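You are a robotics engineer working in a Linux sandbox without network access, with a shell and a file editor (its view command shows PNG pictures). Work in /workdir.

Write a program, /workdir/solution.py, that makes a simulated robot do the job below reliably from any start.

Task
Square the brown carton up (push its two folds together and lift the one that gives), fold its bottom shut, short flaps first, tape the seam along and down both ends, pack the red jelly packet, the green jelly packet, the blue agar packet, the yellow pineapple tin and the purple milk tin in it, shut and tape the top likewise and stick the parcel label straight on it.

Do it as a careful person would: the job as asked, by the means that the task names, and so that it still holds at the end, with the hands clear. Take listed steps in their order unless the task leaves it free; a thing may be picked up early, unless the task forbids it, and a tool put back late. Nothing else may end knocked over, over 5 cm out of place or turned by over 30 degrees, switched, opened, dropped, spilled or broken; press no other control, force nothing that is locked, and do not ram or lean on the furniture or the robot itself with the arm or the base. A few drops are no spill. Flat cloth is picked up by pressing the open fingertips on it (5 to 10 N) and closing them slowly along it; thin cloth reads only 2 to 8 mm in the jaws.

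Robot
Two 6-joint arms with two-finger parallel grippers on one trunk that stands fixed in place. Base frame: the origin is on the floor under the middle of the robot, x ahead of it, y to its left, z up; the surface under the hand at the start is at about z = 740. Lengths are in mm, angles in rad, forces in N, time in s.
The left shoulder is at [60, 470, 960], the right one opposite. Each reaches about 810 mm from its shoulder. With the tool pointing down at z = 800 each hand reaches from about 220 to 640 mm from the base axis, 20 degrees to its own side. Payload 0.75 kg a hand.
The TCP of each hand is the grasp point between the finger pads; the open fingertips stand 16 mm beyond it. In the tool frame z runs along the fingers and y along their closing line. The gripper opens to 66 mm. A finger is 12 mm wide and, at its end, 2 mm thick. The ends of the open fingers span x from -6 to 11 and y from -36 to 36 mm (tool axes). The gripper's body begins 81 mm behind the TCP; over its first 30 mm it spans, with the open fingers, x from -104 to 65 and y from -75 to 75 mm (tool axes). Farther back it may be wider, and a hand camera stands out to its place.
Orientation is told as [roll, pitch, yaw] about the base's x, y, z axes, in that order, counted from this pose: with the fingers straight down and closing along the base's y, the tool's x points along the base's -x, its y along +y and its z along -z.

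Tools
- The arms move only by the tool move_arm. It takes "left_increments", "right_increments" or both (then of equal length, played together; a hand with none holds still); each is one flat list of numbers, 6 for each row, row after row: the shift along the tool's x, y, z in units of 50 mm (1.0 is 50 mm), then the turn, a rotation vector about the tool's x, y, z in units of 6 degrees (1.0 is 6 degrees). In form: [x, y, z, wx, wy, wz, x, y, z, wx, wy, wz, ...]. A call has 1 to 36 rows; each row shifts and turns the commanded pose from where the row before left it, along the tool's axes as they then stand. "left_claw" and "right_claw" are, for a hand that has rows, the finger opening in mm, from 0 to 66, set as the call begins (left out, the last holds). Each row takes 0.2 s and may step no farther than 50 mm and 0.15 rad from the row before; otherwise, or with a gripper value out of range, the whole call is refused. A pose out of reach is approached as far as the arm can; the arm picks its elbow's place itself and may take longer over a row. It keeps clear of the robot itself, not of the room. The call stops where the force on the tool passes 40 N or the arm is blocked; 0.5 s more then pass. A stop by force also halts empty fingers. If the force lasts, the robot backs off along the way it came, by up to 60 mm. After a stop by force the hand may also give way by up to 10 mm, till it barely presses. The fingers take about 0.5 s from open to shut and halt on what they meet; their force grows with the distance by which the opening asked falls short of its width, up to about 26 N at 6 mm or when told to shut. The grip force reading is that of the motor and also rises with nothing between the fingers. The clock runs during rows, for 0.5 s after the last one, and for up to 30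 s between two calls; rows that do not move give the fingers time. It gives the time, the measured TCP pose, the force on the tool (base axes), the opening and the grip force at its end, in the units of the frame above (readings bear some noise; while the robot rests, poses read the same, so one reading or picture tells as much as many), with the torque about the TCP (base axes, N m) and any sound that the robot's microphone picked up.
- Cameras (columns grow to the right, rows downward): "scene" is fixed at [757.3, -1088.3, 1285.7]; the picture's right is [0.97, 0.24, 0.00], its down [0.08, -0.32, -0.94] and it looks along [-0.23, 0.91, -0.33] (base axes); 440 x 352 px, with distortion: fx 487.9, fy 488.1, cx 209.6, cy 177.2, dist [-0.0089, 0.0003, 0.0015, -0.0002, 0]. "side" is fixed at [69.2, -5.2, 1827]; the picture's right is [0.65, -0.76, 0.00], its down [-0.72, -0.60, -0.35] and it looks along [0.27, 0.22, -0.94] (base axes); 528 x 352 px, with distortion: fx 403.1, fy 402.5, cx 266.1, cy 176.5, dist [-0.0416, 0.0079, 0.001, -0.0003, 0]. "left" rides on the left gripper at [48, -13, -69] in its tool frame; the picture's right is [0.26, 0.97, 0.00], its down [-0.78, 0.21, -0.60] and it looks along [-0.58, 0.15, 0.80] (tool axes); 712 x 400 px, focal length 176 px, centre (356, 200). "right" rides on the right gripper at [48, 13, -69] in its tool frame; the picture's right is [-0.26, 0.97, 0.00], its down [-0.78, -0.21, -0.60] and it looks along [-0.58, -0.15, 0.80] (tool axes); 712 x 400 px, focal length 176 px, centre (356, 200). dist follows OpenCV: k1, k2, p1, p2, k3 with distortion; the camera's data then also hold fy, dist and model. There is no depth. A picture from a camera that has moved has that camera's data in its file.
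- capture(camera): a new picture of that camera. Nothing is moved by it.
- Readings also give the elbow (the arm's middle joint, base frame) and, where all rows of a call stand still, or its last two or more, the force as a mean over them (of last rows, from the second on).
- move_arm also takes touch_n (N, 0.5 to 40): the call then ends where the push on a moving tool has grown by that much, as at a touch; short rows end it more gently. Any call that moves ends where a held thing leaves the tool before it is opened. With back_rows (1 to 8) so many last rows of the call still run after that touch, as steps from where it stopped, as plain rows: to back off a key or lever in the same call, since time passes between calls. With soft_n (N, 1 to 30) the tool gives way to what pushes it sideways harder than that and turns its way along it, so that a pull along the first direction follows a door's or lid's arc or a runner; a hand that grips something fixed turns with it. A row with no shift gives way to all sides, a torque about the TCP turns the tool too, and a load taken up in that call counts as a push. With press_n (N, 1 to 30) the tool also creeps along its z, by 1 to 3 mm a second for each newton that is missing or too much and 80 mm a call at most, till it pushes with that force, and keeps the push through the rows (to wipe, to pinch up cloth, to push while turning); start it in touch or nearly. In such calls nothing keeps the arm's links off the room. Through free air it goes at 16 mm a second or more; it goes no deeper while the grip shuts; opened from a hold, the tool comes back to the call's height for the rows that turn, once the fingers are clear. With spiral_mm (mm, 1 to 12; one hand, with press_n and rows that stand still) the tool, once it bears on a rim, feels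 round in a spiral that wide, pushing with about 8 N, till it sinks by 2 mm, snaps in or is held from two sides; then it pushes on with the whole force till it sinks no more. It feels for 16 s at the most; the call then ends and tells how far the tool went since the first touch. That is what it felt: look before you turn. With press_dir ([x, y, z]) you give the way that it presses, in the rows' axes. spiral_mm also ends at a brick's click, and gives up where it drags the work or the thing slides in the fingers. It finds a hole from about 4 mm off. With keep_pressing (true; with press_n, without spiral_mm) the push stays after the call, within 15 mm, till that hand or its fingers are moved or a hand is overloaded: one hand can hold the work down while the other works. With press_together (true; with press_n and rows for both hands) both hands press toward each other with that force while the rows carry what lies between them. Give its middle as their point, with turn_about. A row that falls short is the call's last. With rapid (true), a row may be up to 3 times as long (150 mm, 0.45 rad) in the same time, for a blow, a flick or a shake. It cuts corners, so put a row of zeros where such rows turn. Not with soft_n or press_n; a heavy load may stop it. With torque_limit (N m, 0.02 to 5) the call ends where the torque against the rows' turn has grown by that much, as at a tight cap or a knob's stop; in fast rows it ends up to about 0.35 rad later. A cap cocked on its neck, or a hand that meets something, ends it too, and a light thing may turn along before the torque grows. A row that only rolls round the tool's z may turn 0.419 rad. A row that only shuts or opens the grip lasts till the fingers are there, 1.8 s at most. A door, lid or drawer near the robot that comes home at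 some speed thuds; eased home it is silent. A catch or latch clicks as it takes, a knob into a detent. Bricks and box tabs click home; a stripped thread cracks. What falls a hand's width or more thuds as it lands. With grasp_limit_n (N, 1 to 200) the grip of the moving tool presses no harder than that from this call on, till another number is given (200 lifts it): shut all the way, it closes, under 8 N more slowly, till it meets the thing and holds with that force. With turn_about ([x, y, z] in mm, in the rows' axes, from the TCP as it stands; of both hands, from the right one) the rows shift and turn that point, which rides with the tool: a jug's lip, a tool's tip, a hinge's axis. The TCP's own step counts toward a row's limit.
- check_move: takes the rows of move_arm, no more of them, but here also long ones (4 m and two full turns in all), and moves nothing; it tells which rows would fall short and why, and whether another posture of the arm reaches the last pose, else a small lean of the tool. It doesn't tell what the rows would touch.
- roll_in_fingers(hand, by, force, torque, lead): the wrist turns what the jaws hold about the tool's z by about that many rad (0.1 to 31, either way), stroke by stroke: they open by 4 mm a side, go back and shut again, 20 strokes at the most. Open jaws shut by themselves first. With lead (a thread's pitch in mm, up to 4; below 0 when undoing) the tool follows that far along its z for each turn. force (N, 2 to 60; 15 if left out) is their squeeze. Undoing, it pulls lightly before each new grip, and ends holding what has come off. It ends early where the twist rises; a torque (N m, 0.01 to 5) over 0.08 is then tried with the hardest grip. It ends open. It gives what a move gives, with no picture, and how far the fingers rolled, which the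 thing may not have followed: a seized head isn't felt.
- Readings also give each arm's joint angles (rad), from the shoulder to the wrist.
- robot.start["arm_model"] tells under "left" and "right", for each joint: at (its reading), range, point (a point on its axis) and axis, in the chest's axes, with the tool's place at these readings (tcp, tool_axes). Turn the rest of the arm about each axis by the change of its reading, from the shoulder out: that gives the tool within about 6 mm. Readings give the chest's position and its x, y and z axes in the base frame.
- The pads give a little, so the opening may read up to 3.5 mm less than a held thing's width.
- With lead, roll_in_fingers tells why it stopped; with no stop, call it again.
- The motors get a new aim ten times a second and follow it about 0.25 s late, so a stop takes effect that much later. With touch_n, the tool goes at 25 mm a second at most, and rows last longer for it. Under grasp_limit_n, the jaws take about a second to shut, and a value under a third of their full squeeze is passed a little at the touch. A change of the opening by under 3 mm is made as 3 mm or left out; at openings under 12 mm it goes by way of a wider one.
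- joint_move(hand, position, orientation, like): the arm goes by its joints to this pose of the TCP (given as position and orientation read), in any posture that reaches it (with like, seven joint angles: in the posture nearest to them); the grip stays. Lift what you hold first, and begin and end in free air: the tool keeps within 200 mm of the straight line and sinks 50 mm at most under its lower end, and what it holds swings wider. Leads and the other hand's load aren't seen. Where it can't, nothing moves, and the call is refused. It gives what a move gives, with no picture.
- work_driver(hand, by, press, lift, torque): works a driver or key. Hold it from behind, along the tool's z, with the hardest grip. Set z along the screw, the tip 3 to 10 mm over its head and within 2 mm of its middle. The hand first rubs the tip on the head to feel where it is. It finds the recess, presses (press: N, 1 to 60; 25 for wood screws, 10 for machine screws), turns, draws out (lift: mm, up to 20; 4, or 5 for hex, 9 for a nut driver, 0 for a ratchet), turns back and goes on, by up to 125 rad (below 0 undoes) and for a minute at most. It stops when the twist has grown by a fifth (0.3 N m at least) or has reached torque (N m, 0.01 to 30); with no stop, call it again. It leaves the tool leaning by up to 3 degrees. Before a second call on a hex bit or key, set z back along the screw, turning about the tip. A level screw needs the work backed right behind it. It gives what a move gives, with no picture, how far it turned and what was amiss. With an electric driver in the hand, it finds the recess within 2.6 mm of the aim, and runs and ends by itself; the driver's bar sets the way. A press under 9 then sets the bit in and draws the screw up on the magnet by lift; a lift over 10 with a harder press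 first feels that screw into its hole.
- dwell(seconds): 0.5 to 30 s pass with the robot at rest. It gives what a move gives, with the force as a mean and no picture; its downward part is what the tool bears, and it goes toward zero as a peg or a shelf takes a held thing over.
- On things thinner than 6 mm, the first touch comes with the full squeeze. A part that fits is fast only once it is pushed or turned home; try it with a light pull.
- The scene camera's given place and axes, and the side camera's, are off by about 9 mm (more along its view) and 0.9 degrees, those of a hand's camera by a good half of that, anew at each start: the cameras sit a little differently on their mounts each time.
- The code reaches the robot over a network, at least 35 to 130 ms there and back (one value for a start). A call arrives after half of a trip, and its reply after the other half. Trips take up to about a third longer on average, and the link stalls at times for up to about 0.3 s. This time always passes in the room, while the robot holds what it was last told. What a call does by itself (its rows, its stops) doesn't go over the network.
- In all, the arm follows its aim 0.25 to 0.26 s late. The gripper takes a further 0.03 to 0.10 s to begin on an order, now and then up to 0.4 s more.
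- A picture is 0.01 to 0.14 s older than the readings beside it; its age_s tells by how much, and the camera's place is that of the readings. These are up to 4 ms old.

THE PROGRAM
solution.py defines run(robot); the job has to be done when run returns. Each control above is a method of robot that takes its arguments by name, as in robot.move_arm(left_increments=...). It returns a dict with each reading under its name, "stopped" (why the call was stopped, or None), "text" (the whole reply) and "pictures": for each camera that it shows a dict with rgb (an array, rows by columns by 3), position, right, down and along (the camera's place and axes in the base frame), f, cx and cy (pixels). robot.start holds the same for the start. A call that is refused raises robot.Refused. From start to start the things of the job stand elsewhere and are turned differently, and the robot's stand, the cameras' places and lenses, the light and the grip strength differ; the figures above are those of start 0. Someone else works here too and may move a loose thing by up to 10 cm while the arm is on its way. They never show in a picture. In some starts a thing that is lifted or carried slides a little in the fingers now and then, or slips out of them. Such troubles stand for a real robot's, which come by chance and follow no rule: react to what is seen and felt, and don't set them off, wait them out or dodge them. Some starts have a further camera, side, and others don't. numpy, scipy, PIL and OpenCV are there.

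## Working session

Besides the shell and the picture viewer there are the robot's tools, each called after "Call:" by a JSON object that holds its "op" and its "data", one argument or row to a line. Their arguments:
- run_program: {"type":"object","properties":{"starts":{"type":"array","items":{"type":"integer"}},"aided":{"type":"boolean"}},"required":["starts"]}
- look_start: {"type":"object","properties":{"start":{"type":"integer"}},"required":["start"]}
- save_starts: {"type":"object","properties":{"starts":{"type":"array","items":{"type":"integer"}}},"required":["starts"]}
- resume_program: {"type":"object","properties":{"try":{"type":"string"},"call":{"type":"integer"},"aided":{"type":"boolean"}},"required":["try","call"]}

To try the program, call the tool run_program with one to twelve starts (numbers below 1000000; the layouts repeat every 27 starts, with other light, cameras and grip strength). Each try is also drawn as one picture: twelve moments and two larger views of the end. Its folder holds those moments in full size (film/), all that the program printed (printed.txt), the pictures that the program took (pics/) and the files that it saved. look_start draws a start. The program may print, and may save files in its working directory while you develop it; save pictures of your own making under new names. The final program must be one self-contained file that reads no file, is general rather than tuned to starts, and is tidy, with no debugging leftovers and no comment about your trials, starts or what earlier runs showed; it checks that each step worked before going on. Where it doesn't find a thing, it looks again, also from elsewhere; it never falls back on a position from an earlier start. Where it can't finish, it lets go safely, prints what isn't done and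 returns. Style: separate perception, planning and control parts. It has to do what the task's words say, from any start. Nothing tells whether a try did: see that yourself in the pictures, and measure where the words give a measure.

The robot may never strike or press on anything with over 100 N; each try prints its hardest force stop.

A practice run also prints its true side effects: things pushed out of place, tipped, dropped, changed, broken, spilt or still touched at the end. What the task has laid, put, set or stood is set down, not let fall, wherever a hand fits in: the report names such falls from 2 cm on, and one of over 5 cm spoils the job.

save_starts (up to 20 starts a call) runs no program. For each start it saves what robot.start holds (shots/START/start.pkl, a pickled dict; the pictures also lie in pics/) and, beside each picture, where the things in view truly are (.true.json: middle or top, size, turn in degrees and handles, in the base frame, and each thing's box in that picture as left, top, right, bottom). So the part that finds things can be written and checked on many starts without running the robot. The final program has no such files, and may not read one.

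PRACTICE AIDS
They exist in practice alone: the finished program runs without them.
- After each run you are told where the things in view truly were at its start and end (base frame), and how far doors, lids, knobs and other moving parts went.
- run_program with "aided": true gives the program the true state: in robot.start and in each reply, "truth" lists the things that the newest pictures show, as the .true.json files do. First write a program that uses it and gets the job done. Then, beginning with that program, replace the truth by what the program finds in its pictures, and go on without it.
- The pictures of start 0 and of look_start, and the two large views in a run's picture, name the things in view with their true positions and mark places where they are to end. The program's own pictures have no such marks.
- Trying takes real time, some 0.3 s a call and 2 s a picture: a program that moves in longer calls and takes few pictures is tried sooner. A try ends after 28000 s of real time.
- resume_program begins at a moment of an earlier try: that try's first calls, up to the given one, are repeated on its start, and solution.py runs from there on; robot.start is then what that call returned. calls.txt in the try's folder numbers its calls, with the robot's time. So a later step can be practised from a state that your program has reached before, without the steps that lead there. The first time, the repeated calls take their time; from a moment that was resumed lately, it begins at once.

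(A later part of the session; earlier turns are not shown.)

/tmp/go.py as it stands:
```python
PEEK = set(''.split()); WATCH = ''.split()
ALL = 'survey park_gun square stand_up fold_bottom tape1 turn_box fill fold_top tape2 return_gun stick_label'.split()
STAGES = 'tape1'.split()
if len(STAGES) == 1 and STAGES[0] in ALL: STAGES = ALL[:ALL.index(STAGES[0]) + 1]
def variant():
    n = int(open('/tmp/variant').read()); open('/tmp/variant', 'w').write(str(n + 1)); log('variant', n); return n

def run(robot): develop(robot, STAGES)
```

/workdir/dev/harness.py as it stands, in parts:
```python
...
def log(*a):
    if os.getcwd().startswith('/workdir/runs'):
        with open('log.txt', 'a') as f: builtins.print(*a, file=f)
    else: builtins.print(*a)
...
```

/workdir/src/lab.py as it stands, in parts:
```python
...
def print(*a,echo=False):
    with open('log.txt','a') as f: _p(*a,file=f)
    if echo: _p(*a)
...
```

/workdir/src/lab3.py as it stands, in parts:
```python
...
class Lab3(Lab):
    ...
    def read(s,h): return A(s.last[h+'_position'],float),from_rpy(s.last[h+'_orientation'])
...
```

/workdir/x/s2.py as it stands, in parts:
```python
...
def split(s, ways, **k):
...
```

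View /workdir/view/m.png

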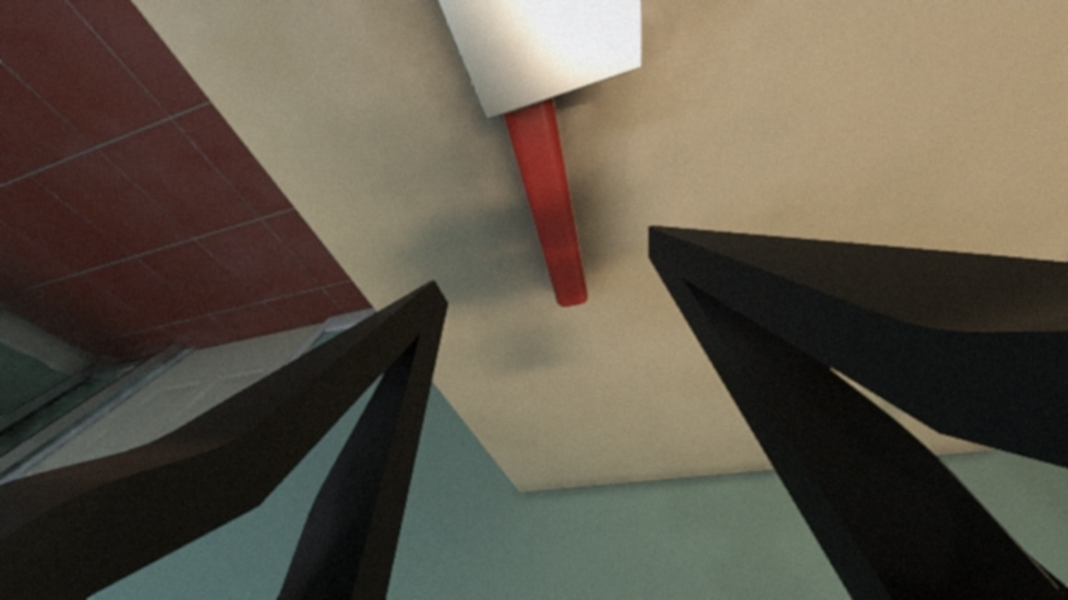

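```bash
cd /workdir && cat > dev/laystat.py <<'E'
import re,glob,sys,numpy as np
for d in sorted(sum([glob.glob(f'/workdir/runs/{int(r):03d}_*') for r in sys.argv[1:]],[])):
    L=[l for l in open(d+'/log.txt').read().split('\n') if l.startswith('#')]; out=[]
    for i,l in enumerate(L[:-3]):
        g=re.match(r'#\d+ (\w+) r \[(.*?)\] e\[(.*?)\] F\[(.*?)\] g(\d+)/(\d+)',l); h=re.match(r'#\d+ (\w+) r \[(.*?)\] e\[(.*?)\] F\[(.*?)\] g(\d+)/(\d+)',L[i+1])
        if g and h and int(g[6])>22 and int(h[6])<18 and int(g[5])>15:
            out.append(f"{g[1][:5]} z{g[3].split()[2]} F{g[4].split()[2]} g{g[5]}/{g[6]} > z{h[3].split()[2]} F{h[4].split()[2]}")
    print(d[-3:],' | '.join(out))
E
python3 dev/laystat.py 97 102
```

```text
135 park_ z8 F21 g22/33 > z2 F3 | tape1 z1 F2 g22/33 > z-1 F4 | tape2 z2 F0 g22/27 > z0 F5 | retur z2 F0 g22/32 > z4 F10
136 park_ z8 F21 g22/33 > z2 F4 | tape1 z0 F2 g22/32 > z0 F4 | tape2 z3 F-2 g22/33 > z1 F4 | retur z1 F-1 g22/32 > z3 F11
137 park_ z7 F20 g22/32 > z3 F4 | tape1 z3 F0 g22/32 > z3 F4 | tape2 z6 F4 g22/32 > z2 F4 | retur z2 F-1 g22/32 > z2 F6
138 park_ z8 F18 g22/30 > z2 F3 | tape1 z3 F-1 g22/31 > z2 F4 | tape2 z4 F0 g22/31 > z3 F3 | retur z4 F-1 g22/31 > z8 F11
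141 park_ z3 F6 g22/25 > z2 F3 | tape1 z5 F8 g22/23 > z-2 F4 | tape1 z7 F7 g22/23 > z-3 F2 | tape1 z3 F4 g22/24 > z-3 F3 | tape2 z0 F-1 g22/24 > z-1 F7
143 park_ z7 F18 g22/27 > z3 F4 | tape1 z1 F1 g22/26 > z0 F3
145 park_ z2 F1 g22/23 > z4 F8 | retur z3 F0 g22/23 > z1 F9
146 park_ z4 F11 g22/28 > z3 F4 | tape1 z3 F1 g22/26 > z1 F3 | tape2 z3 F-1 g22/27 > z3 F3 | retur z3 F0 g22/28 > z0 F1
147 park_ z1 F0 g22/33 > z1 F1 | park_ z6 F18 g22/33 > z1 F4 | tape1 z2 F-1 g22/31 > z2 F4 | tape2 z1 F-1 g22/33 > z1 F4 | tape2 z0 F0 g22/33 > z0 F4 | tape2 z1 F0 g22/33 > z1 F4
148 
156 park_ z8 F22 g22/33 > z2 F3 | tape1 z-1 F2 g22/32 > z-3 F4 | tape2 z2 F-1 g22/32 > z1 F4 | retur z3 F0 g22/32 > z3 F13
161 
166 park_ z3 F10 g22/32 > z3 F4
167 park_ z7 F19 g22/32 > z-1 F4 | tape1 z2 F0 g22/32 > z2 F3 | tape2 z3 F0 g22/32 > z3 F4 | retur z1 F0 g22/32 > z3 F8
169 park_ z4 F10 g22/25 > z0 F3 | tape1 z3 F4 g22/23 > z-1 F4 | retur z1 F0 g22/25 > z3 F13
172 park_ z0 F-1 g22/31 > z3 F4 | tape1 z11 F8 g22/29 > z2 F3 | tape2 z3 F1 g22/30 > z-1 F3 | retur z2 F-1 g22/31 > z2 F10
178 park_ z3 F9 g22/33 > z2 F7 | tape1 z3 F1 g22/32 > z2 F4 | tape2 z3 F0 g22/32 > z1 F4 | retur z4 F0 g22/32 > z3 F9
179 park_ z0 F7 g22/33 > z0 F3 | tape1 z2 F2 g22/31 > z0 F4 | tape2 z0 F0 g22/32 > z0 F2 | retur z1 F0 g22/32 > z4 F12
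180 park_ z9 F21 g22/26 > z2 F4 | tape1 z4 F3 g22/24 > z1 F3 | tape2 z1 F2 g22/26 > z0 F4 | retur z2 F0 g22/25 > z6 F12
181 park_ z4 F11 g22/32 > z3 F3 | tape1 z1 F0 g22/32 > z-1 F3 | tape2 z3 F-1 g22/32 > z1 F4 | retur z3 F0 g22/32 > z2 F6
184 park_ z7 F15 g22/31 > z2 F4 | tape1 z4 F0 g22/30 > z2 F3 | tape2 z12 F10 g34/31 > z94 F-1 | retur z3 F0 g22/30 > z3 F14
185 park_ z10 F24 g22/33 > z2 F4 | tape1 z8 F9 g22/32 > z1 F4
186 park_ z8 F20 g22/33 > z2 F3 | tape1 z3 F0 g22/32 > z1 F4 | tape2 z2 F0 g22/33 > z0 F4 | retur z3 F-1 g22/32 > z3 F9
187 park_ z7 F18 g22/30 > z2 F4 | tape1 z9 F7 g22/30 > z9 F9 | tape1 z3 F4 g22/30 > z2 F5 | tape2 z7 F6 g22/30 > z1 F3 | retur z1 F0 g22/29 > z3 F11
```

```bash
cd /workdir && wc -l prog/*.py && cat prog/0_base.py && cat dev/go.sh dev/build.sh
```

```text
  174 prog/0_base.py
  672 prog/1_see.py
  658 prog/2_plan.py
  157 prog/3_control.py
  629 prog/4_job.py
 2290 total
"""Square up, fold, tape, pack and label a carton with two arms.

Lengths are in mm, forces in N, joint angles in rad and all other angles in degrees.
The file has five parts: geometry, perception, planning, control and the job.
"""
from contextlib import suppress
from dataclasses import astuple, dataclass, field, replace
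from typing import Callable

import cv2
import numpy as np
from scipy.ndimage import map_coordinates
from scipy.spatial.transform import Rotation

# ======================================================================================
# Geometry
# ======================================================================================

DEG = np.pi / 180
X, Y, Z = np.eye(3)
ZERO = np.zeros(3)
HANDS = ('left', 'right')
SIDES = (('left', 1), ('right', -1))
TABLE, TABLE_EDGE = 740.0, 270.0
DOWN = np.diag([-1.0, 1.0, -1.0])


class Trouble(Exception):
    """A step can't be carried out, or didn't work."""


class Mishap(Trouble):
    """An attempt went wrong in a way that another one may put right."""


class Unreachable(Mishap):
    """A planned move lies beyond an arm's reach."""


def vec(*values):
    return np.array(values, float)


def unit(v):
    return v / np.linalg.norm(v)


def turn(rotvec):
    return cv2.Rodrigues(np.asarray(rotvec, float))[0]


def about(axis, degrees):
    return turn(axis * degrees * DEG)


def rotvec(R):
    return Rotation.from_matrix(R).as_rotvec()


def sin(degrees):
    return np.sin(degrees * DEG)


def cos(degrees):
    return np.cos(degrees * DEG)


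def heading(v):
    return np.arctan2(v[1], v[0]) / DEG


def wrap(degrees, middle=0.0, period=360.0):
    """The equivalent angle that lies nearest to middle."""
    return middle + (degrees - middle + period / 2) % period - period / 2


def aim(azimuth, tilt, roll=0.0):
    """Tool axes: fingers tilted from straight down toward an azimuth, then rolled."""
    return about(Z, azimuth) @ about(Y, -tilt) @ DOWN @ about(Z, roll)


@dataclass(frozen=True)
class Spot:
    """Where a thing stands on the table: u runs along it, v across it."""
    x: float
    y: float
    yaw: float

    @property
    def U(self):
        return vec(cos(self.yaw), sin(self.yaw), 0)

    @property
    def V(self):
        return vec(-sin(self.yaw), cos(self.yaw), 0)

    def at(self, u=0.0, v=0.0, height=0.0):
        return vec(self.x, self.y, TABLE + height) + u * self.U + v * self.V

    def local(self, point):
        return about(Z, -self.yaw) @ (point - self.at())

    def shifted(self, u=0.0, v=0.0, yaw=0.0):
        return Spot(*self.at(u, v)[:2], self.yaw + yaw)

    def toward(self, other, share):
        return Spot(self.x + (other.x - self.x) * share, self.y + (other.y - self.y) * share,
                    self.yaw + (other.yaw - self.yaw) * share)

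    def distance(self, other):
        return np.hypot(self.x - other.x, self.y - other.y)


SHOULDER = {'left': vec(60, 470, 960), 'right': vec(60, -470, 960)}
JOINT_LOW = vec(-3.054, -1.815, 0.42, -3.054, -1.832, -3.054)
JOINT_HIGH = vec(3.054, 1.2217, 3.106, 3.054, 2.199, 3.054)
MIRROR = vec(-1, 1, 1, -1, 1, -1)
UPPER_ARM, FOREARM, HAND_LENGTH, ELBOW_OFFSET = 305.9, 300.0, 199.8, 0.196
FLANGE = np.array([[0, 0, 1.0], [0, 1, 0], [-1, 0, 0]])
TIP = 16.0


@dataclass
class Posture:
    """An arm at given joint angles."""
    p: np.ndarray
    R: np.ndarray
    axes: np.ndarray
    pivots: np.ndarray

    def jacobian(self, point):
        """How a point on the tool shifts, and the tool turns, with each joint."""
        return np.vstack([np.cross(self.axes, point - self.pivots).T, self.axes.T])


def forward(hand, q):
    base = turn(Z * q[0])
    lean = q[1] + ELBOW_OFFSET
    shoulder = SHOULDER[hand]
    elbow = shoulder + base @ vec(np.sin(lean), 0, np.cos(lean)) * UPPER_ARM
    forearm = base @ turn(Y * (q[1] + q[2] - np.pi / 2))
    wrist = elbow + FOREARM * forearm[:, 0]
    rolled = forearm @ turn(X * q[3])
    R = rolled @ turn(Y * q[4]) @ turn(X * q[5]) @ FLANGE
    axes = np.array([Z, base[:, 1], base[:, 1], forearm[:, 0], rolled[:, 1], R[:, 2]])
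    pivots = np.array([shoulder, shoulder, elbow, wrist, wrist, wrist])
    return Posture(wrist + HAND_LENGTH * R[:, 2], R, axes, pivots)


def inverse(hand, p, R, wrist_up=False):
    """Joint angles for a tool pose, or None where it is out of reach."""
    d = p - HAND_LENGTH * R[:, 2] - SHOULDER[hand]
    c = (d @ d - UPPER_ARM ** 2 - FOREARM ** 2) / (2 * UPPER_ARM * FOREARM)
    if abs(c) > 1:
        return None
    bend = np.arccos(c)
    q0 = np.arctan2(d[1], d[0])
    q1 = (np.arctan2(np.hypot(d[0], d[1]), d[2]) - ELBOW_OFFSET
          - np.arctan2(FOREARM * np.sin(bend), UPPER_ARM + FOREARM * c))
    q2 = bend + ELBOW_OFFSET
    M = (turn(Z * q0) @ turn(Y * (q1 + q2 - np.pi / 2))).T @ R @ FLANGE.T
    s = -1 if wrist_up else 1
    q = vec(q0, q1, q2, np.arctan2(s * M[1, 0], -s * M[2, 0]),
            s * np.arccos(np.clip(M[0, 0], -1, 1)), np.arctan2(s * M[0, 1], s * M[0, 2]))
    return q if np.all(q > JOINT_LOW + 0.02) and np.all(q < JOINT_HIGH - 0.02) else None


def for_hand(hand, q):
    """The left arm's joint angles are the right one's, mirrored."""
    return q * MIRROR if hand == 'left' else q


def read_joints(reply, hand):
    return for_hand(hand, np.delete(np.array(reply[hand + '_joint angles'], float), 2))
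#!/bin/bash
# go.sh "last stage or list" "peek stages" [experiment file]: resumes by itself from the matching saved state
cd /workdir
cat > /tmp/go.py <<Q
PEEK = set('$2'.split()); WATCH = '$WATCH'.split()
ALL = 'survey park_gun square stand_up fold_bottom tape1 turn_box fill fold_top tape2 return_gun stick_label'.split()
STAGES = '$1'.split()
if len(STAGES) == 1 and STAGES[0] in ALL: STAGES = ALL[:ALL.index(STAGES[0]) + 1]
def variant():
    n = int(open('/tmp/variant').read()); open('/tmp/variant', 'w').write(str(n + 1)); log('variant', n); return n
$([ -n "$3" ] && cat $3)
def run(robot): develop(robot, STAGES)
Q
echo ${V:-0} > /tmp/variant
dev/build.sh dev/harness.py /tmp/go.py
#!/bin/bash
cd /workdir; cat prog/[0-9]_*.py "$@" > solution.py; python3 -m py_compile solution.py && wc -l solution.py
```

```bash
cd /workdir && sed -n 1,420p prog/4_job.py
```

```text
# ======================================================================================
# The job
# ======================================================================================

OPEN = 66
GENTLE, LIGHT, FIRM = 10, 12, 200
TRIES = 3
FLAT = 8
UPRIGHT, SPLAYED, AJAR, SHUT = (0,) * 4, (-45,) * 4, (55, 85, 55, 85), (90,) * 4


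class Job:
    """The steps, each of which looks before it acts and checks what it did."""

    def __init__(self, robot):
        self.calibration = Calibration()
        self.arms = Arms(robot, self.calibration)
        self.carton = self.box = self.label = self.gun = self.gun_home = self.gun_place = self.hold = None
        self.shear, self.flaps, self.flipped = 2.0, UPRIGHT, False
        self.goods, self.views, self.set_down = {}, [], None

    def steps(self):
        return (('find the things', self.survey), ('lay the tape gun ready', self.park_gun),
                ('square the carton up', self.square), ('stand it up', self.stand_up),
                ('fold its bottom shut', self.fold_bottom), ('tape the bottom', self.tape),
                ('turn the box over', self.turn_box), ('pack the goods', self.fill),
                ('fold the top shut', self.fold_top), ('tape the top', self.tape),
                ('put the tape gun back', self.return_gun), ('stick the label on', self.stick_label))

    # ---- Trying and letting go ---------------------------------------------------------

    def repeat(self, failure, act, done, tries=TRIES):
        """Call act(number) till done() tells that it has worked, and give what that told."""
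        for number in range(tries):
            try:
                act(number)
            except Mishap:
                self.let_go()
            result = done()
            if result:
                return result
        raise Trouble(failure)

    def let_go(self):
        """Set down what a hand still holds, open both and lift them clear."""
        arms, set_down, self.set_down = self.arms, self.set_down, None
        if set_down:
            with suppress(Mishap):
                set_down()
        for hand in HANDS:
            arms.carry(hand)
        with suppress(Mishap):
            arms.stay(HANDS, 4, claw=OPEN)
        for hand in sorted(HANDS, key=lambda h: -arms.pose(h).p[2]):
            with suppress(Mishap):
                arms.move({hand: getting_clear(hand, arms.goal(hand), 260)}, step=15)
            with suppress(Mishap):
                arms.jump(hand, for_hand(hand, REST))

    # ---- Looking -----------------------------------------------------------------------

    def look(self, ways, height=0):
        self.arms.travel(ways, height, claw=OPEN)
        self.views = [self.arms.view(hand) for hand in ways]
        return self.views

    def sweep(self, postures, height=0):
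        """Pictures from both hands in a series of postures."""
        return [view for n, q in enumerate(postures)
                for view in self.look({hand: at_joints(hand, q) for hand in HANDS}, 0 if n else height)]

    def search(self, find, glances, height, tries=len(GLANCES)):
        """Look from one place after another till find(views) gives something."""
        for number in range(tries):
            with suppress(Mishap):
                found = find(self.look(glances(number), height))
                if found:
                    return found
        return None

    def close_in(self, sought, find, glances, spot, height):
        """Follow a thing up till it is seen where it was expected; if it is lost, sweep the table."""
        for _ in range(2 * TRIES):
            found = self.search(lambda views: find(views, spot), lambda n: glances(spot, n), height)
            if found and found.distance(spot) < 20:
                return found
            spot = found or next(iter(sought.guess(self.sweep(LOOKOUTS, 290))), None)
            if spot is None:
                break
        raise Trouble(f'the {sought.name} is not to be found')

    def survey(self):
        def act(number):
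            postures = [q + vec(-0.12 * number, 0, 0, 0, 0, 0) for q in SURVEY]
            for hand in HANDS:
                self.arms.jump(hand, for_hand(hand, postures[0]))
            views = self.sweep(postures)
            self.carton = calibrate(views, self.calibration)
            self.gun = likeliest(views, sought_gun(False))
            self.label = likeliest(views, sought_label())
            self.goods = {good: likeliest(views, sought_good(good), self.gun if good.kind == 'red' else None)
                          for good in GOODS}
            self.arms.rest(*HANDS)

        def likeliest(views, sought, avoid=None):
            return next(iter(sought.guess(views, avoid=avoid)), None)

        def done():
            return all((self.carton, self.gun, self.label, *self.goods.values()))
        self.repeat('not all of them are to be seen', act, done)

    # ---- The tape gun on the table -----------------------------------------------------

    def see_gun(self):
        def find(views, spot):
            found = find_gun(views, spot, self.flipped)
            if found:
                self.flipped = found[1]
            return found and found[0]

        def glances(spot, number):
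            handle = spot.at(95 if self.flipped else -75, 0, GUN_AXIS)
            return {'right': glance(handle, aim(spot.yaw, 0), (0, 0, 90), number)}
        self.gun = self.close_in(sought_gun(self.flipped), find, glances, self.gun, 200)

    def holds_gun(self):
        return 15 < self.arms.gap('right') < 27

    def grasp_gun(self, grip):
        """Take the handle lightly, so that the gun can swing in the fingers."""
        way = gun_held(self.gun, self.flipped, grip)
        self.arms.move({'right': raised(way, 45)}, claw=52)
        self.arms.move({'right': way}, step=10)
        self.arms.stay(['right'], 9, claw=0, grip=LIGHT)
        if not self.holds_gun():
            raise Mishap('the fingers missed the handle')
        self.arms.carry('right', Load(GUN_WEIGHT / 3))

    def lower_gun(self, ways, spot, flipped):
        """The roller is on the table: let the gun swing down and let go of it."""
        self.arms.carry('right', Load(GUN_WEIGHT / 3))
        self.arms.move({'right': ways}, step=15, claw=0, grip=LIGHT)
        self.gun, self.flipped, self.set_down = spot, flipped, None
        self.arms.carry('right')
        self.arms.stay(['right'], 4, claw=55)
        self.arms.shift('right', Z * 60)

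    def turn_gun_over(self, flipped, target):
        """Turn the gun end over end till it lies at target, flipped or not."""
        def act(number):
            self.grasp_gun(END_GRIP)
            raising = gun_raising(self.gun, self.flipped)
            arms.move({'right': raising}, step=15)
            arms.stay(['right'], 3, claw=0, grip=FIRM)
            arms.carry('right', Load(GUN_WEIGHT))
            self.set_down = lay_down
            arms.move({'right': raised(raising[-1], 55)}, step=20)
            lay_down()

        def lay_down():
            if self.holds_gun():
                laying = gun_laying(target, not self.flipped)
                arms.move({'right': [raised(laying[0], 55), laying[0]]}, step=20)
                self.lower_gun(laying[1:], target, not self.flipped)

        def done():
            self.see_gun()
            return (self.flipped == flipped and self.gun.distance(target) < 28
                    and abs(self.gun.yaw - target.yaw) < 18)
        arms = self.arms
        self.repeat('the tape gun cannot be turned over', act, done, 2 * TRIES)

    def park_gun(self):
        self.see_gun()
        self.gun_home, self.gun_place = self.gun, gun_park(self.goods.values())
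        self.turn_gun_over(True, self.gun_place)
        self.arms.rest('right')

    def return_gun(self):
        self.arms.rest('left')
        self.see_gun()
        self.turn_gun_over(False, gun_return(self.gun_home))
        self.arms.rest('right')

    # ---- Setting the carton up ---------------------------------------------------------

    def see_lying(self):
        middle = self.carton.shifted(u=WIDTH / 2 * cos(self.shear))
        top = 40 + 0.8 * WIDTH * sin(self.shear)
        found = self.search(lambda views: find_lying(views, self.carton, self.shear),
                            lambda n: box_glance(middle, top, n), 260)
        if not found:
            raise Trouble('the carton is not to be found')
        self.carton, self.shear = found.spot, found.values[3]

    def bring_carton(self):
        """Drag the flat carton to where both arms reach its folds."""
        def act(number):
            arms.travel(pressing_flat(self.carton, 40), 160, claw=40)
            arms.move(pressing_flat(self.carton, 10, -4 * Z), step=8, hold=1)
            arms.move(dragging(self.carton, place), step=10, spin=3)
            self.carton = place
            arms.move({hand: [replace(way, push=-2 * Z), raised(way, 40)]
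                       for hand, way in pressing_flat(place, 10).items()}, step=12)

        def done():
            self.see_lying()
            return self.carton.distance(place) < 20 and abs(self.carton.yaw - place.yaw) < 8
        arms, place = self.arms, squaring_place(self.goods.values())
        if not done():
            self.repeat('the carton cannot be brought within reach', act, done, TRIES + 1)

    def corner(self, hand):
        posture = self.arms.pose(hand)
        return posture.p + posture.R @ CORNER

    def span(self):
        return np.linalg.norm(self.corner('left') - self.corner('right'))

    def take_folds(self, poke):
        """Fingertips jam when they slide on the table, so the left hand hovers as it closes up."""
        arms, upright = self.arms, (3, poke[1])
        beside = flat_folds(self.carton, upright, 0, apart=10, down=1)
        arms.travel({hand: raised(way, 30) for hand, way in beside.items()}, 160, claw=56)
        arms.move(beside, step=8, hold=1)
        hover = arms.pose('left').p[2] - beside['left'].p[2] + 2.5
        stop = self.carton.local(self.corner('right'))[0]
        spot = self.carton.shifted(u=stop - LENGTH / 2 - WIDTH)
        pushing = flat_folds(spot, upright, 5)['left']
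        arms.move({'left': [raised(beside['left'], hover + 1), replace(pushing, p=pushing.p + Z * hover)]},
                  step=5, hold=2)
        fold = spot.shifted(u=spot.local(self.corner('left'))[0] + LENGTH / 2)
        landed = flat_folds(fold, poke, 0, apart=2, down=1)['left']
        arms.move({'left': [raised(landed, hover + 2), landed]}, step=5, spin=4, hold=1)
        self.carton = spot.toward(fold, 0.5)
        arms.move(flat_folds(self.carton, poke, 8, down=1), hold=2)

    def break_open(self, poke):
        """Push the flat carton's folds together and lift the right one till it gives."""
        self.take_folds(poke)
        arms, spot = self.arms, self.carton
        near = self.carton = replace(spot, x=385)
        arms.move(both([flat_folds(spot.toward(near, k), poke, 8, k) for k in (0.1, 0.4, 0.7, 1)]), step=10, hold=1)
        flat = self.span()
        for squeeze in range(11, 30, 2):
            arms.move(flat_folds(near, poke, squeeze, 1), hold=1)
            if self.span() < flat - 8:
                self.shear = 45
                return True
        arms.move(both([flat_folds(near, poke, 7, k) for k in (1, 0.6, 0.3, 0)]), step=10)
        arms.move(flat_folds(near, poke, 0, apart=14), step=8)
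        return False

    def take_open_folds(self):
        beside = open_folds(self.carton, self.shear, 0, 0, 12)
        self.arms.travel({hand: raised(way, 30) for hand, way in beside.items()}, 200, claw=56)
        self.arms.move(beside, step=8)
        return True

    def square(self):
        def act(number):
            if self.shear < FLAT:
                self.bring_carton()
            for hand in HANDS:
                arms.carry(hand, Load(contact=CORNER))
            if self.break_open(POKES[number % len(POKES)]) if self.shear < FLAT else self.take_open_folds():
                arms.move(pushing_open(self.carton, self.shear), step=7)
                arms.move(overbending(self.carton, place, self.shear), step=8, hold=3)
                arms.move(letting_out(place), step=8)
                self.carton, self.shear = place, 80
            for hand in HANDS:
                arms.carry(hand)

        def done():
            self.see_lying()
            return self.shear > 55
        arms, place = self.arms, tube_place(self.goods.values(), self.label)
        self.repeat('the carton does not open', act, done, 2 * TRIES)

    def pinch_flaps(self):
        self.arms.stay(HANDS, 7, claw=0, grip=LIGHT)
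        if min(map(self.arms.gap, HANDS)) < BOARD / 3:
            raise Mishap('the fingers missed a flap')

    def stand_up(self):
        def act(number):
            if number:
                self.see_lying()
                if self.shear < 55:
                    self.square()
            tube = self.carton.shifted(u=WIDTH / 2 * cos(self.shear))
            ways = to_lying_flaps(tube)
            arms.travel(ways[0], 260, claw=40)
            arms.move(both(ways[1:-1]))
            arms.move(ways[-1], step=10)
            self.pinch_flaps()
            arms.move(tumbling(tube, STOOD_UP), step=15)
            arms.move(pinch(STOOD_UP, STANDING - 2, tilt=-25), step=5)
            arms.stay(HANDS, 4, claw=20)
            self.box = Box(STOOD_UP, STANDING)
            self.carry_box()
        arms, self.box = self.arms, Box(STOOD_UP, STANDING)
        self.repeat('the carton does not stand', act, lambda: self.sees_box(UPRIGHT))

    # ---- The opened box ----------------------------------------------------------------

    def sees_box(self, flaps, kind='card', hands=HANDS, afar=False):
        """Look for the box with its upper flaps at about these angles; update its place and theirs."""
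        box = self.box
        top = box.top + FLAP * max(0, cos(min(np.abs(flaps))))

        def glances(number):
            ways = box_glance(box.spot, top, number, afar)
            return {hand: ways[hand] for hand in hands}
        found = self.search(lambda views: find_box(views, box.spot, box.middle, flaps, kind), glances, top + 45)
        if found:
            self.box, self.flaps = replace(box, spot=found.spot), found.values[4:]
        return bool(found)

    def see_box(self, *looks, **options):
        if not self.sees_box(*looks, **options):
            raise Trouble('the box is not to be found')

    def carry_box(self):
        """The fingers stand open astride the upright short flaps: take the box to the work place."""
        arms, start, middle = self.arms, self.box.spot, self.box.middle
        arms.move(pinch(start, middle))
        self.pinch_flaps()
        arms.move(carrying(start, WORK, middle), step=10)
        self.box = Box(WORK, middle)
        arms.move(pinch(WORK, middle - 2), step=5)
        arms.stay(HANDS, 4, claw=30)
        arms.move(pinch(WORK, middle, beyond=45))

    def box_is_near(self, distance, angle):
        return self.box.spot.distance(WORK) < distance and abs(self.box.spot.yaw - WORK.yaw) < angle

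    def centre_box(self, flaps, distance=18, angle=6):
        """Bring the open box back to the work place if it has strayed from it."""
        def act(number):
            box = self.box
            if flaps == UPRIGHT:
                arms.travel(pinch(box.spot, box.middle, beyond=50), box.top + 120, claw=44)
                self.carry_box()
            else:
                arms.travel(in_corners(box.spot, 130, 32), CARRYING, claw=4)
                arms.move(sliding(box.spot, WORK), step=7)
                self.box = replace(box, spot=WORK)

        def done():
            self.see_box(flaps)
            return self.box_is_near(distance, angle)
        arms = self.arms
        if not self.box_is_near(distance, angle):
            self.repeat('the box cannot be brought to the work place', act, done)

    def fold_bottom(self):
        def short_flaps(number):
            arms.travel({hand: ways[0] for hand, ways in self.box.straddling(OVER_SHORT_FLAP).items()}, 255, claw=OPEN)
            arms.move(self.box.straddling(SHORT_FLAP_IN), step=12)
            arms.stay(HANDS, 11, claw=0, grip=LIGHT)
            arms.stay(HANDS, 4, claw=50)
            arms.move(self.box.straddling(OFF_SHORT_FLAP), step=15)

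        def short_flaps_down():
            self.see_box((0, 90, 0, 90))
            return min(self.flaps[1::2]) > 74

        def long_flaps(number):
            outside = {hand: outside_long(self.box, hand, 100, 56) for hand in HANDS}
            arms.travel({hand: ways[0] for hand, ways in outside.items()}, 270, claw=4)
            arms.move(outside, step=15)
            arms.move({hand: folding_long(self.box, hand, 0) for hand in HANDS}, step=7)
            self.let_long_flaps_go()
        arms = self.arms
        self.centre_box(UPRIGHT)
        self.repeat('the short flaps do not stay down', short_flaps, short_flaps_down)
        self.repeat('the long flaps do not fold', long_flaps, self.long_flaps_folded)

    def let_long_flaps_go(self):
        self.arms.wait(5)
        self.arms.move({hand: off_long(self.box, hand) for hand in HANDS}, step=10)

    def long_flaps_folded(self):
        self.see_box(AJAR)
        return min(self.flaps[::2]) > 38

    # ---- Taping ------------------------------------------------------------------------

    def take_gun(self):
        """Pick the gun up and see how it lies in the fingers."""
        arms = self.arms
        self.see_gun()
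        if not self.flipped or self.gun.distance(self.gun_place) > 60:
            self.turn_gun_over(True, self.gun_place)
        self.grasp_gun(TAPE_GRIP)
        taking = gun_taking(self.gun)
        arms.move({'right': taking[1:-1]}, step=15)
        arms.stay(['right'], 3, claw=0, grip=FIRM)
        arms.move({'right': taking[-1]}, step=15)
        arms.carry('right', Load(GUN_WEIGHT, GUN_MIDDLE))
        self.set_down = self.rescue_gun
        arms.move({'right': [raised(taking[-1], 40), gun_upright(self.gun), SHOWING_GUN]}, step=20, hold=1)
        self.hold = self.search(lambda views: find_hold(views, arms.pose('right')), gun_glance, 290, TRIES)
        if not self.holds_gun() or not self.hold or not fit_to_tape(self.hold):
            raise Mishap('the gun lies badly in the fingers')
        arms.carry('right', Load(GUN_WEIGHT, GUN_MIDDLE, self.hold.roller))

    def put_gun_down(self):
        taking = gun_taking(self.gun_place)
        self.arms.move({'right': [gun_upright(self.gun_place), raised(taking[-1], 40), taking[-1]]}, step=20)
        self.lower_gun(taking[-2::-1], self.gun_place, True)

    def rescue_gun(self):
        arms = self.arms
        if self.holds_gun():
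            arms.move({'left': getting_clear('left', arms.goal('left'), 290)}, step=15)
            arms.move({'right': highest('right', arms.goal('right'), self.box.top + 230)}, step=15)
```

```bash
cd /workdir && sed -n 420,640p prog/4_job.py
```

```text
            arms.move({'right': highest('right', arms.goal('right'), self.box.top + 230)}, step=15)
            self.put_gun_down()

    def draw_tape(self):
        arms, box = self.arms, self.box

        def roll(states, **options):
            arms.move({'right': rolling(box, self.hold, states)}, **options)
        arms.travel({'left': landing(box)[0]}, box.top + 100, claw=OPEN)
        arms.move({'left': landing(box)[1:]}, step=6, spin=3.5)
        roll(to_first_end(box))
        roll(AT_FIRST_END, step=5, hold=3)
        roll(UP_FIRST_END, step=6)
        roll(ONTO_SEAM, step=4, hold=2)
        roll(SEAM_START, step=7)
        arms.move({'left': making_way(box)}, step=10)
        roll(ALONG_SEAM, step=7)
        arms.move({'left': steadying(box)[:2]}, step=15)
        arms.move({'left': steadying(box)[2:]}, step=4)
        roll(DOWN_SECOND_END, step=5)
        roll(CUTTING, step=5, spin=3)
        roll(OFF_SECOND_END, step=15)
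        arms.move({'left': steadying(box)[1::-1]}, step=12)

    def tape(self):
        def act(number):
            self.take_gun()
            self.see_box(self.flaps, 'taped card' if number else 'card', ['left'])
            self.draw_tape()
            self.put_gun_down()

        def done():
            self.see_box(SHUT, 'taped card')
            box, views = self.box, self.views

            def taped(more):
                views.extend(more)
                return seam_is_taped(views, box.spot, box.top) and ends_are_taped(views, box.spot, box.top)
            return self.search(taped, lambda n: end_glances(box, n), box.top + 45, 2)
        self.repeat('the tape does not hold', act, done, 2 * TRIES)

    # ---- Turning the box over and filling it -------------------------------------------

    def turn_box(self):
        def act(number):
            spot = self.box.spot
            ways = to_corners(spot)
            arms.travel(ways[0], 240, claw=OPEN)
            arms.move(both(ways[1:4]), spin=8)
            arms.move(both(ways[4:]), step=10)
            arms.move(by_corners(spot, STANDING, 0, 35, squeeze=12), hold=2)
            arms.move(turning_over(spot, WORK))
            self.box = replace(self.box, spot=turned_over(WORK))
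            arms.move(by_corners(WORK, SITTING - 2, 180, -35, squeeze=12), step=5)
            arms.move(both(off_corners(WORK)[:2]), step=7)
            arms.move(off_corners(WORK)[2])

        def done():
            """The outline is the same either way up, but the tape shows only on the shut side."""
            self.box = Box(self.box.spot, SITTING)
            self.see_box(UPRIGHT, 'taped card')
            return not shows_tape(self.views, self.box.spot, STANDING + SITTING)
        arms = self.arms
        self.repeat('the box does not turn over', act, done)
        self.centre_box(UPRIGHT)

    def splay(self):
        def act(number):
            for long in (False, True):
                ways = splaying(self.box, long)
                arms.travel({hand: w[0] for hand, w in ways.items()}, 200, claw=4)
                arms.move({hand: w[1:-1] for hand, w in ways.items()}, step=8, hold=5)
                arms.move({hand: w[-1] for hand, w in ways.items()}, step=15)

        def done():
            self.see_box(SPLAYED)
            return max(self.flaps) < -20
        arms = self.arms
        self.repeat('the flaps do not stay out of the way', act, done)

    def see_good(self, good):
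        def glances(spot, number):
            way = picking(good, spot, [])
            return {nearer_hand(spot): glance(way.p, way.R, (0, 0, 85), number)}
        self.goods[good] = self.close_in(sought_good(good), lambda views, spot: find_good(views, good, spot),
                                         glances, self.goods[good], CARRYING)

    def pack(self, good):
        def act(number):
            nonlocal released
            released = False
            self.centre_box(SPLAYED, 30, 9)
            self.see_good(good)
            spot = self.goods[good]
            hand = nearer_hand(spot)
            others = {other: place for other, place in self.goods.items() if other != good}
            way = picking(good, spot, obstacles(others, self.label, self.gun, self.box))
            middle = way.R.T @ (spot.at(height=good.height / 2) - way.p) * (1, 0, 1)
            arms.travel({hand: drawn_back(way, 55)}, 120, claw=opening_for(good))
            arms.move({hand: way}, step=9)
            arms.stay([hand], 8, claw=0, grip=GENTLE)
            check_hold(hand)
            arms.carry(hand, Load(1))
            self.set_down = lambda: carry(hand, way)
            arms.move({hand: lifting(hand, way)}, step=30)
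            self.see_box(SPLAYED, hands=[other for other in HANDS if other != hand], afar=True)
            if not self.box_is_near(45, 14):
                raise Mishap('the box has moved')
            carry(hand, packing(self.box, good, middle))
            released = True

        def carry(hand, way):
            check_hold(hand)
            arms.move({hand: over_the_top(hand, arms.goal(hand), raised(way, 50), CARRYING)}, step=30, spin=7)
            arms.move({hand: way}, step=10)
            self.set_down = None
            arms.carry(hand)
            arms.stay([hand], 3, claw=good.width + 6)
            arms.move({hand: [drawn_back(way, 30), highest(hand, way, 190)]}, step=20)

        def check_hold(hand):
            if not -6 < arms.gap(hand) - good.width < 9:
                raise Mishap(f'the fingers do not hold the {good.name}')

        def done():
            self.see_box(SPLAYED, hands=[nearer_hand(self.goods[good])])
            box = self.box
            return shows_in_box(self.views, good, box.spot) or released and self.search(
                lambda views: shows_in_box(views, good, box.spot), lambda n: box_glance(box.spot, 150, n), 195)
        arms, released = self.arms, False
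        self.repeat(f'the {good.name} cannot be packed', act, done, 2 * TRIES)
        del self.goods[good]

    def fill(self):
        self.splay()
        for good in GOODS:
            self.pack(good)

    def fold_top(self):
        def act(number):
            box = self.box
            short = folding_short(box)
            arms.travel({hand: ways[0] for hand, ways in short.items()}, 210, claw=4)
            arms.move({hand: ways[1] for hand, ways in short.items()})
            arms.move({hand: ways[2:] for hand, ways in short.items()}, step=10, hold=10)
            arms.move(off_short(box), step=15)
            arms.move({'right': bridging(box)[:2]}, claw=OPEN)
            arms.move({'right': bridging(box)[2:]}, step=8)
            arms.move({'left': to_far_long(box)}, step=20)
            arms.move({'left': holding_far_long(box)}, step=8)
            arms.move({'right': off_bridge(box)}, step=15)
            arms.move({'right': outside_long(box, 'right', 165, 20)[1]}, claw=4)
            arms.move({'right': folding_long(box, 'right', -60)}, step=8)
            self.let_long_flaps_go()
        arms = self.arms
        self.see_box(SPLAYED)
        self.centre_box(SPLAYED, 26, 6)
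        self.repeat('the flaps do not fold', act, self.long_flaps_folded)

    # ---- The label ---------------------------------------------------------------------

    def see_label(self):
        def glances(spot, number):
            return {'left': glance(spot.at(height=FEEDER), aim(spot.yaw, 30), (0, 0, 90), number)}
        self.label = self.close_in(sought_label(), sought_label().find, glances, self.label, 220)

    def stick_label(self):
        def act(number):
            box = self.box
            self.see_label()
            peel, lay = peeling(self.label), laying_label(box)
            arms.travel({'left': peel[0]}, 170, claw=24)
            arms.move({'left': peel[1]}, step=8)
            arms.stay(['left'], 8, claw=0, grip=FIRM)
            arms.move({'left': peel[2:]}, step=7)
            arms.move({'left': lay[0], 'right': ready_to_dab(box)}, claw={'right': 44})
            arms.move({'left': lay[1:5]}, step=5)
            arms.move({'right': raised(dabbing(box, 28)[0], 45)})
            arms.move({'right': dabbing(box, 28)}, step=5)
            arms.move({'left': lay[5]}, claw=12, hold=3)
            arms.move({'left': lay[6:]}, step=8)
            arms.move({'right': dabbing(box, -28)}, step=5)
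            arms.shift('right', 100 * Z)

        def stuck():
            box = self.box
            sought = sought_label(box.top, range(-90, 90, 6))
            return self.search(lambda views: sought.find(views, box.spot),
                               lambda n: {'right': box_glance(box.spot, box.top, n)['right']}, box.top + 100, TRIES)
        arms = self.arms
        self.see_box(SHUT, 'taped card')
        arms.rest('right')
        label = self.repeat('the label is not on the box', act, stuck)
        arms.rest(*HANDS)
        if abs(wrap(label.yaw - self.box.spot.yaw, 0, 180)) > 10:
            raise Trouble('the label sticks askew')


def run(robot):
    job = Job(robot)
    steps = job.steps()
    for number, (name, step) in enumerate(steps):
        try:
            step()
        except Trouble as trouble:
            job.let_go()
            print(f'Could not {name}: {trouble}.')
            print('Not done:', '; '.join(name for name, _ in steps[number:]) + '.')
            return
    print('The box is packed, taped and labelled.')
```

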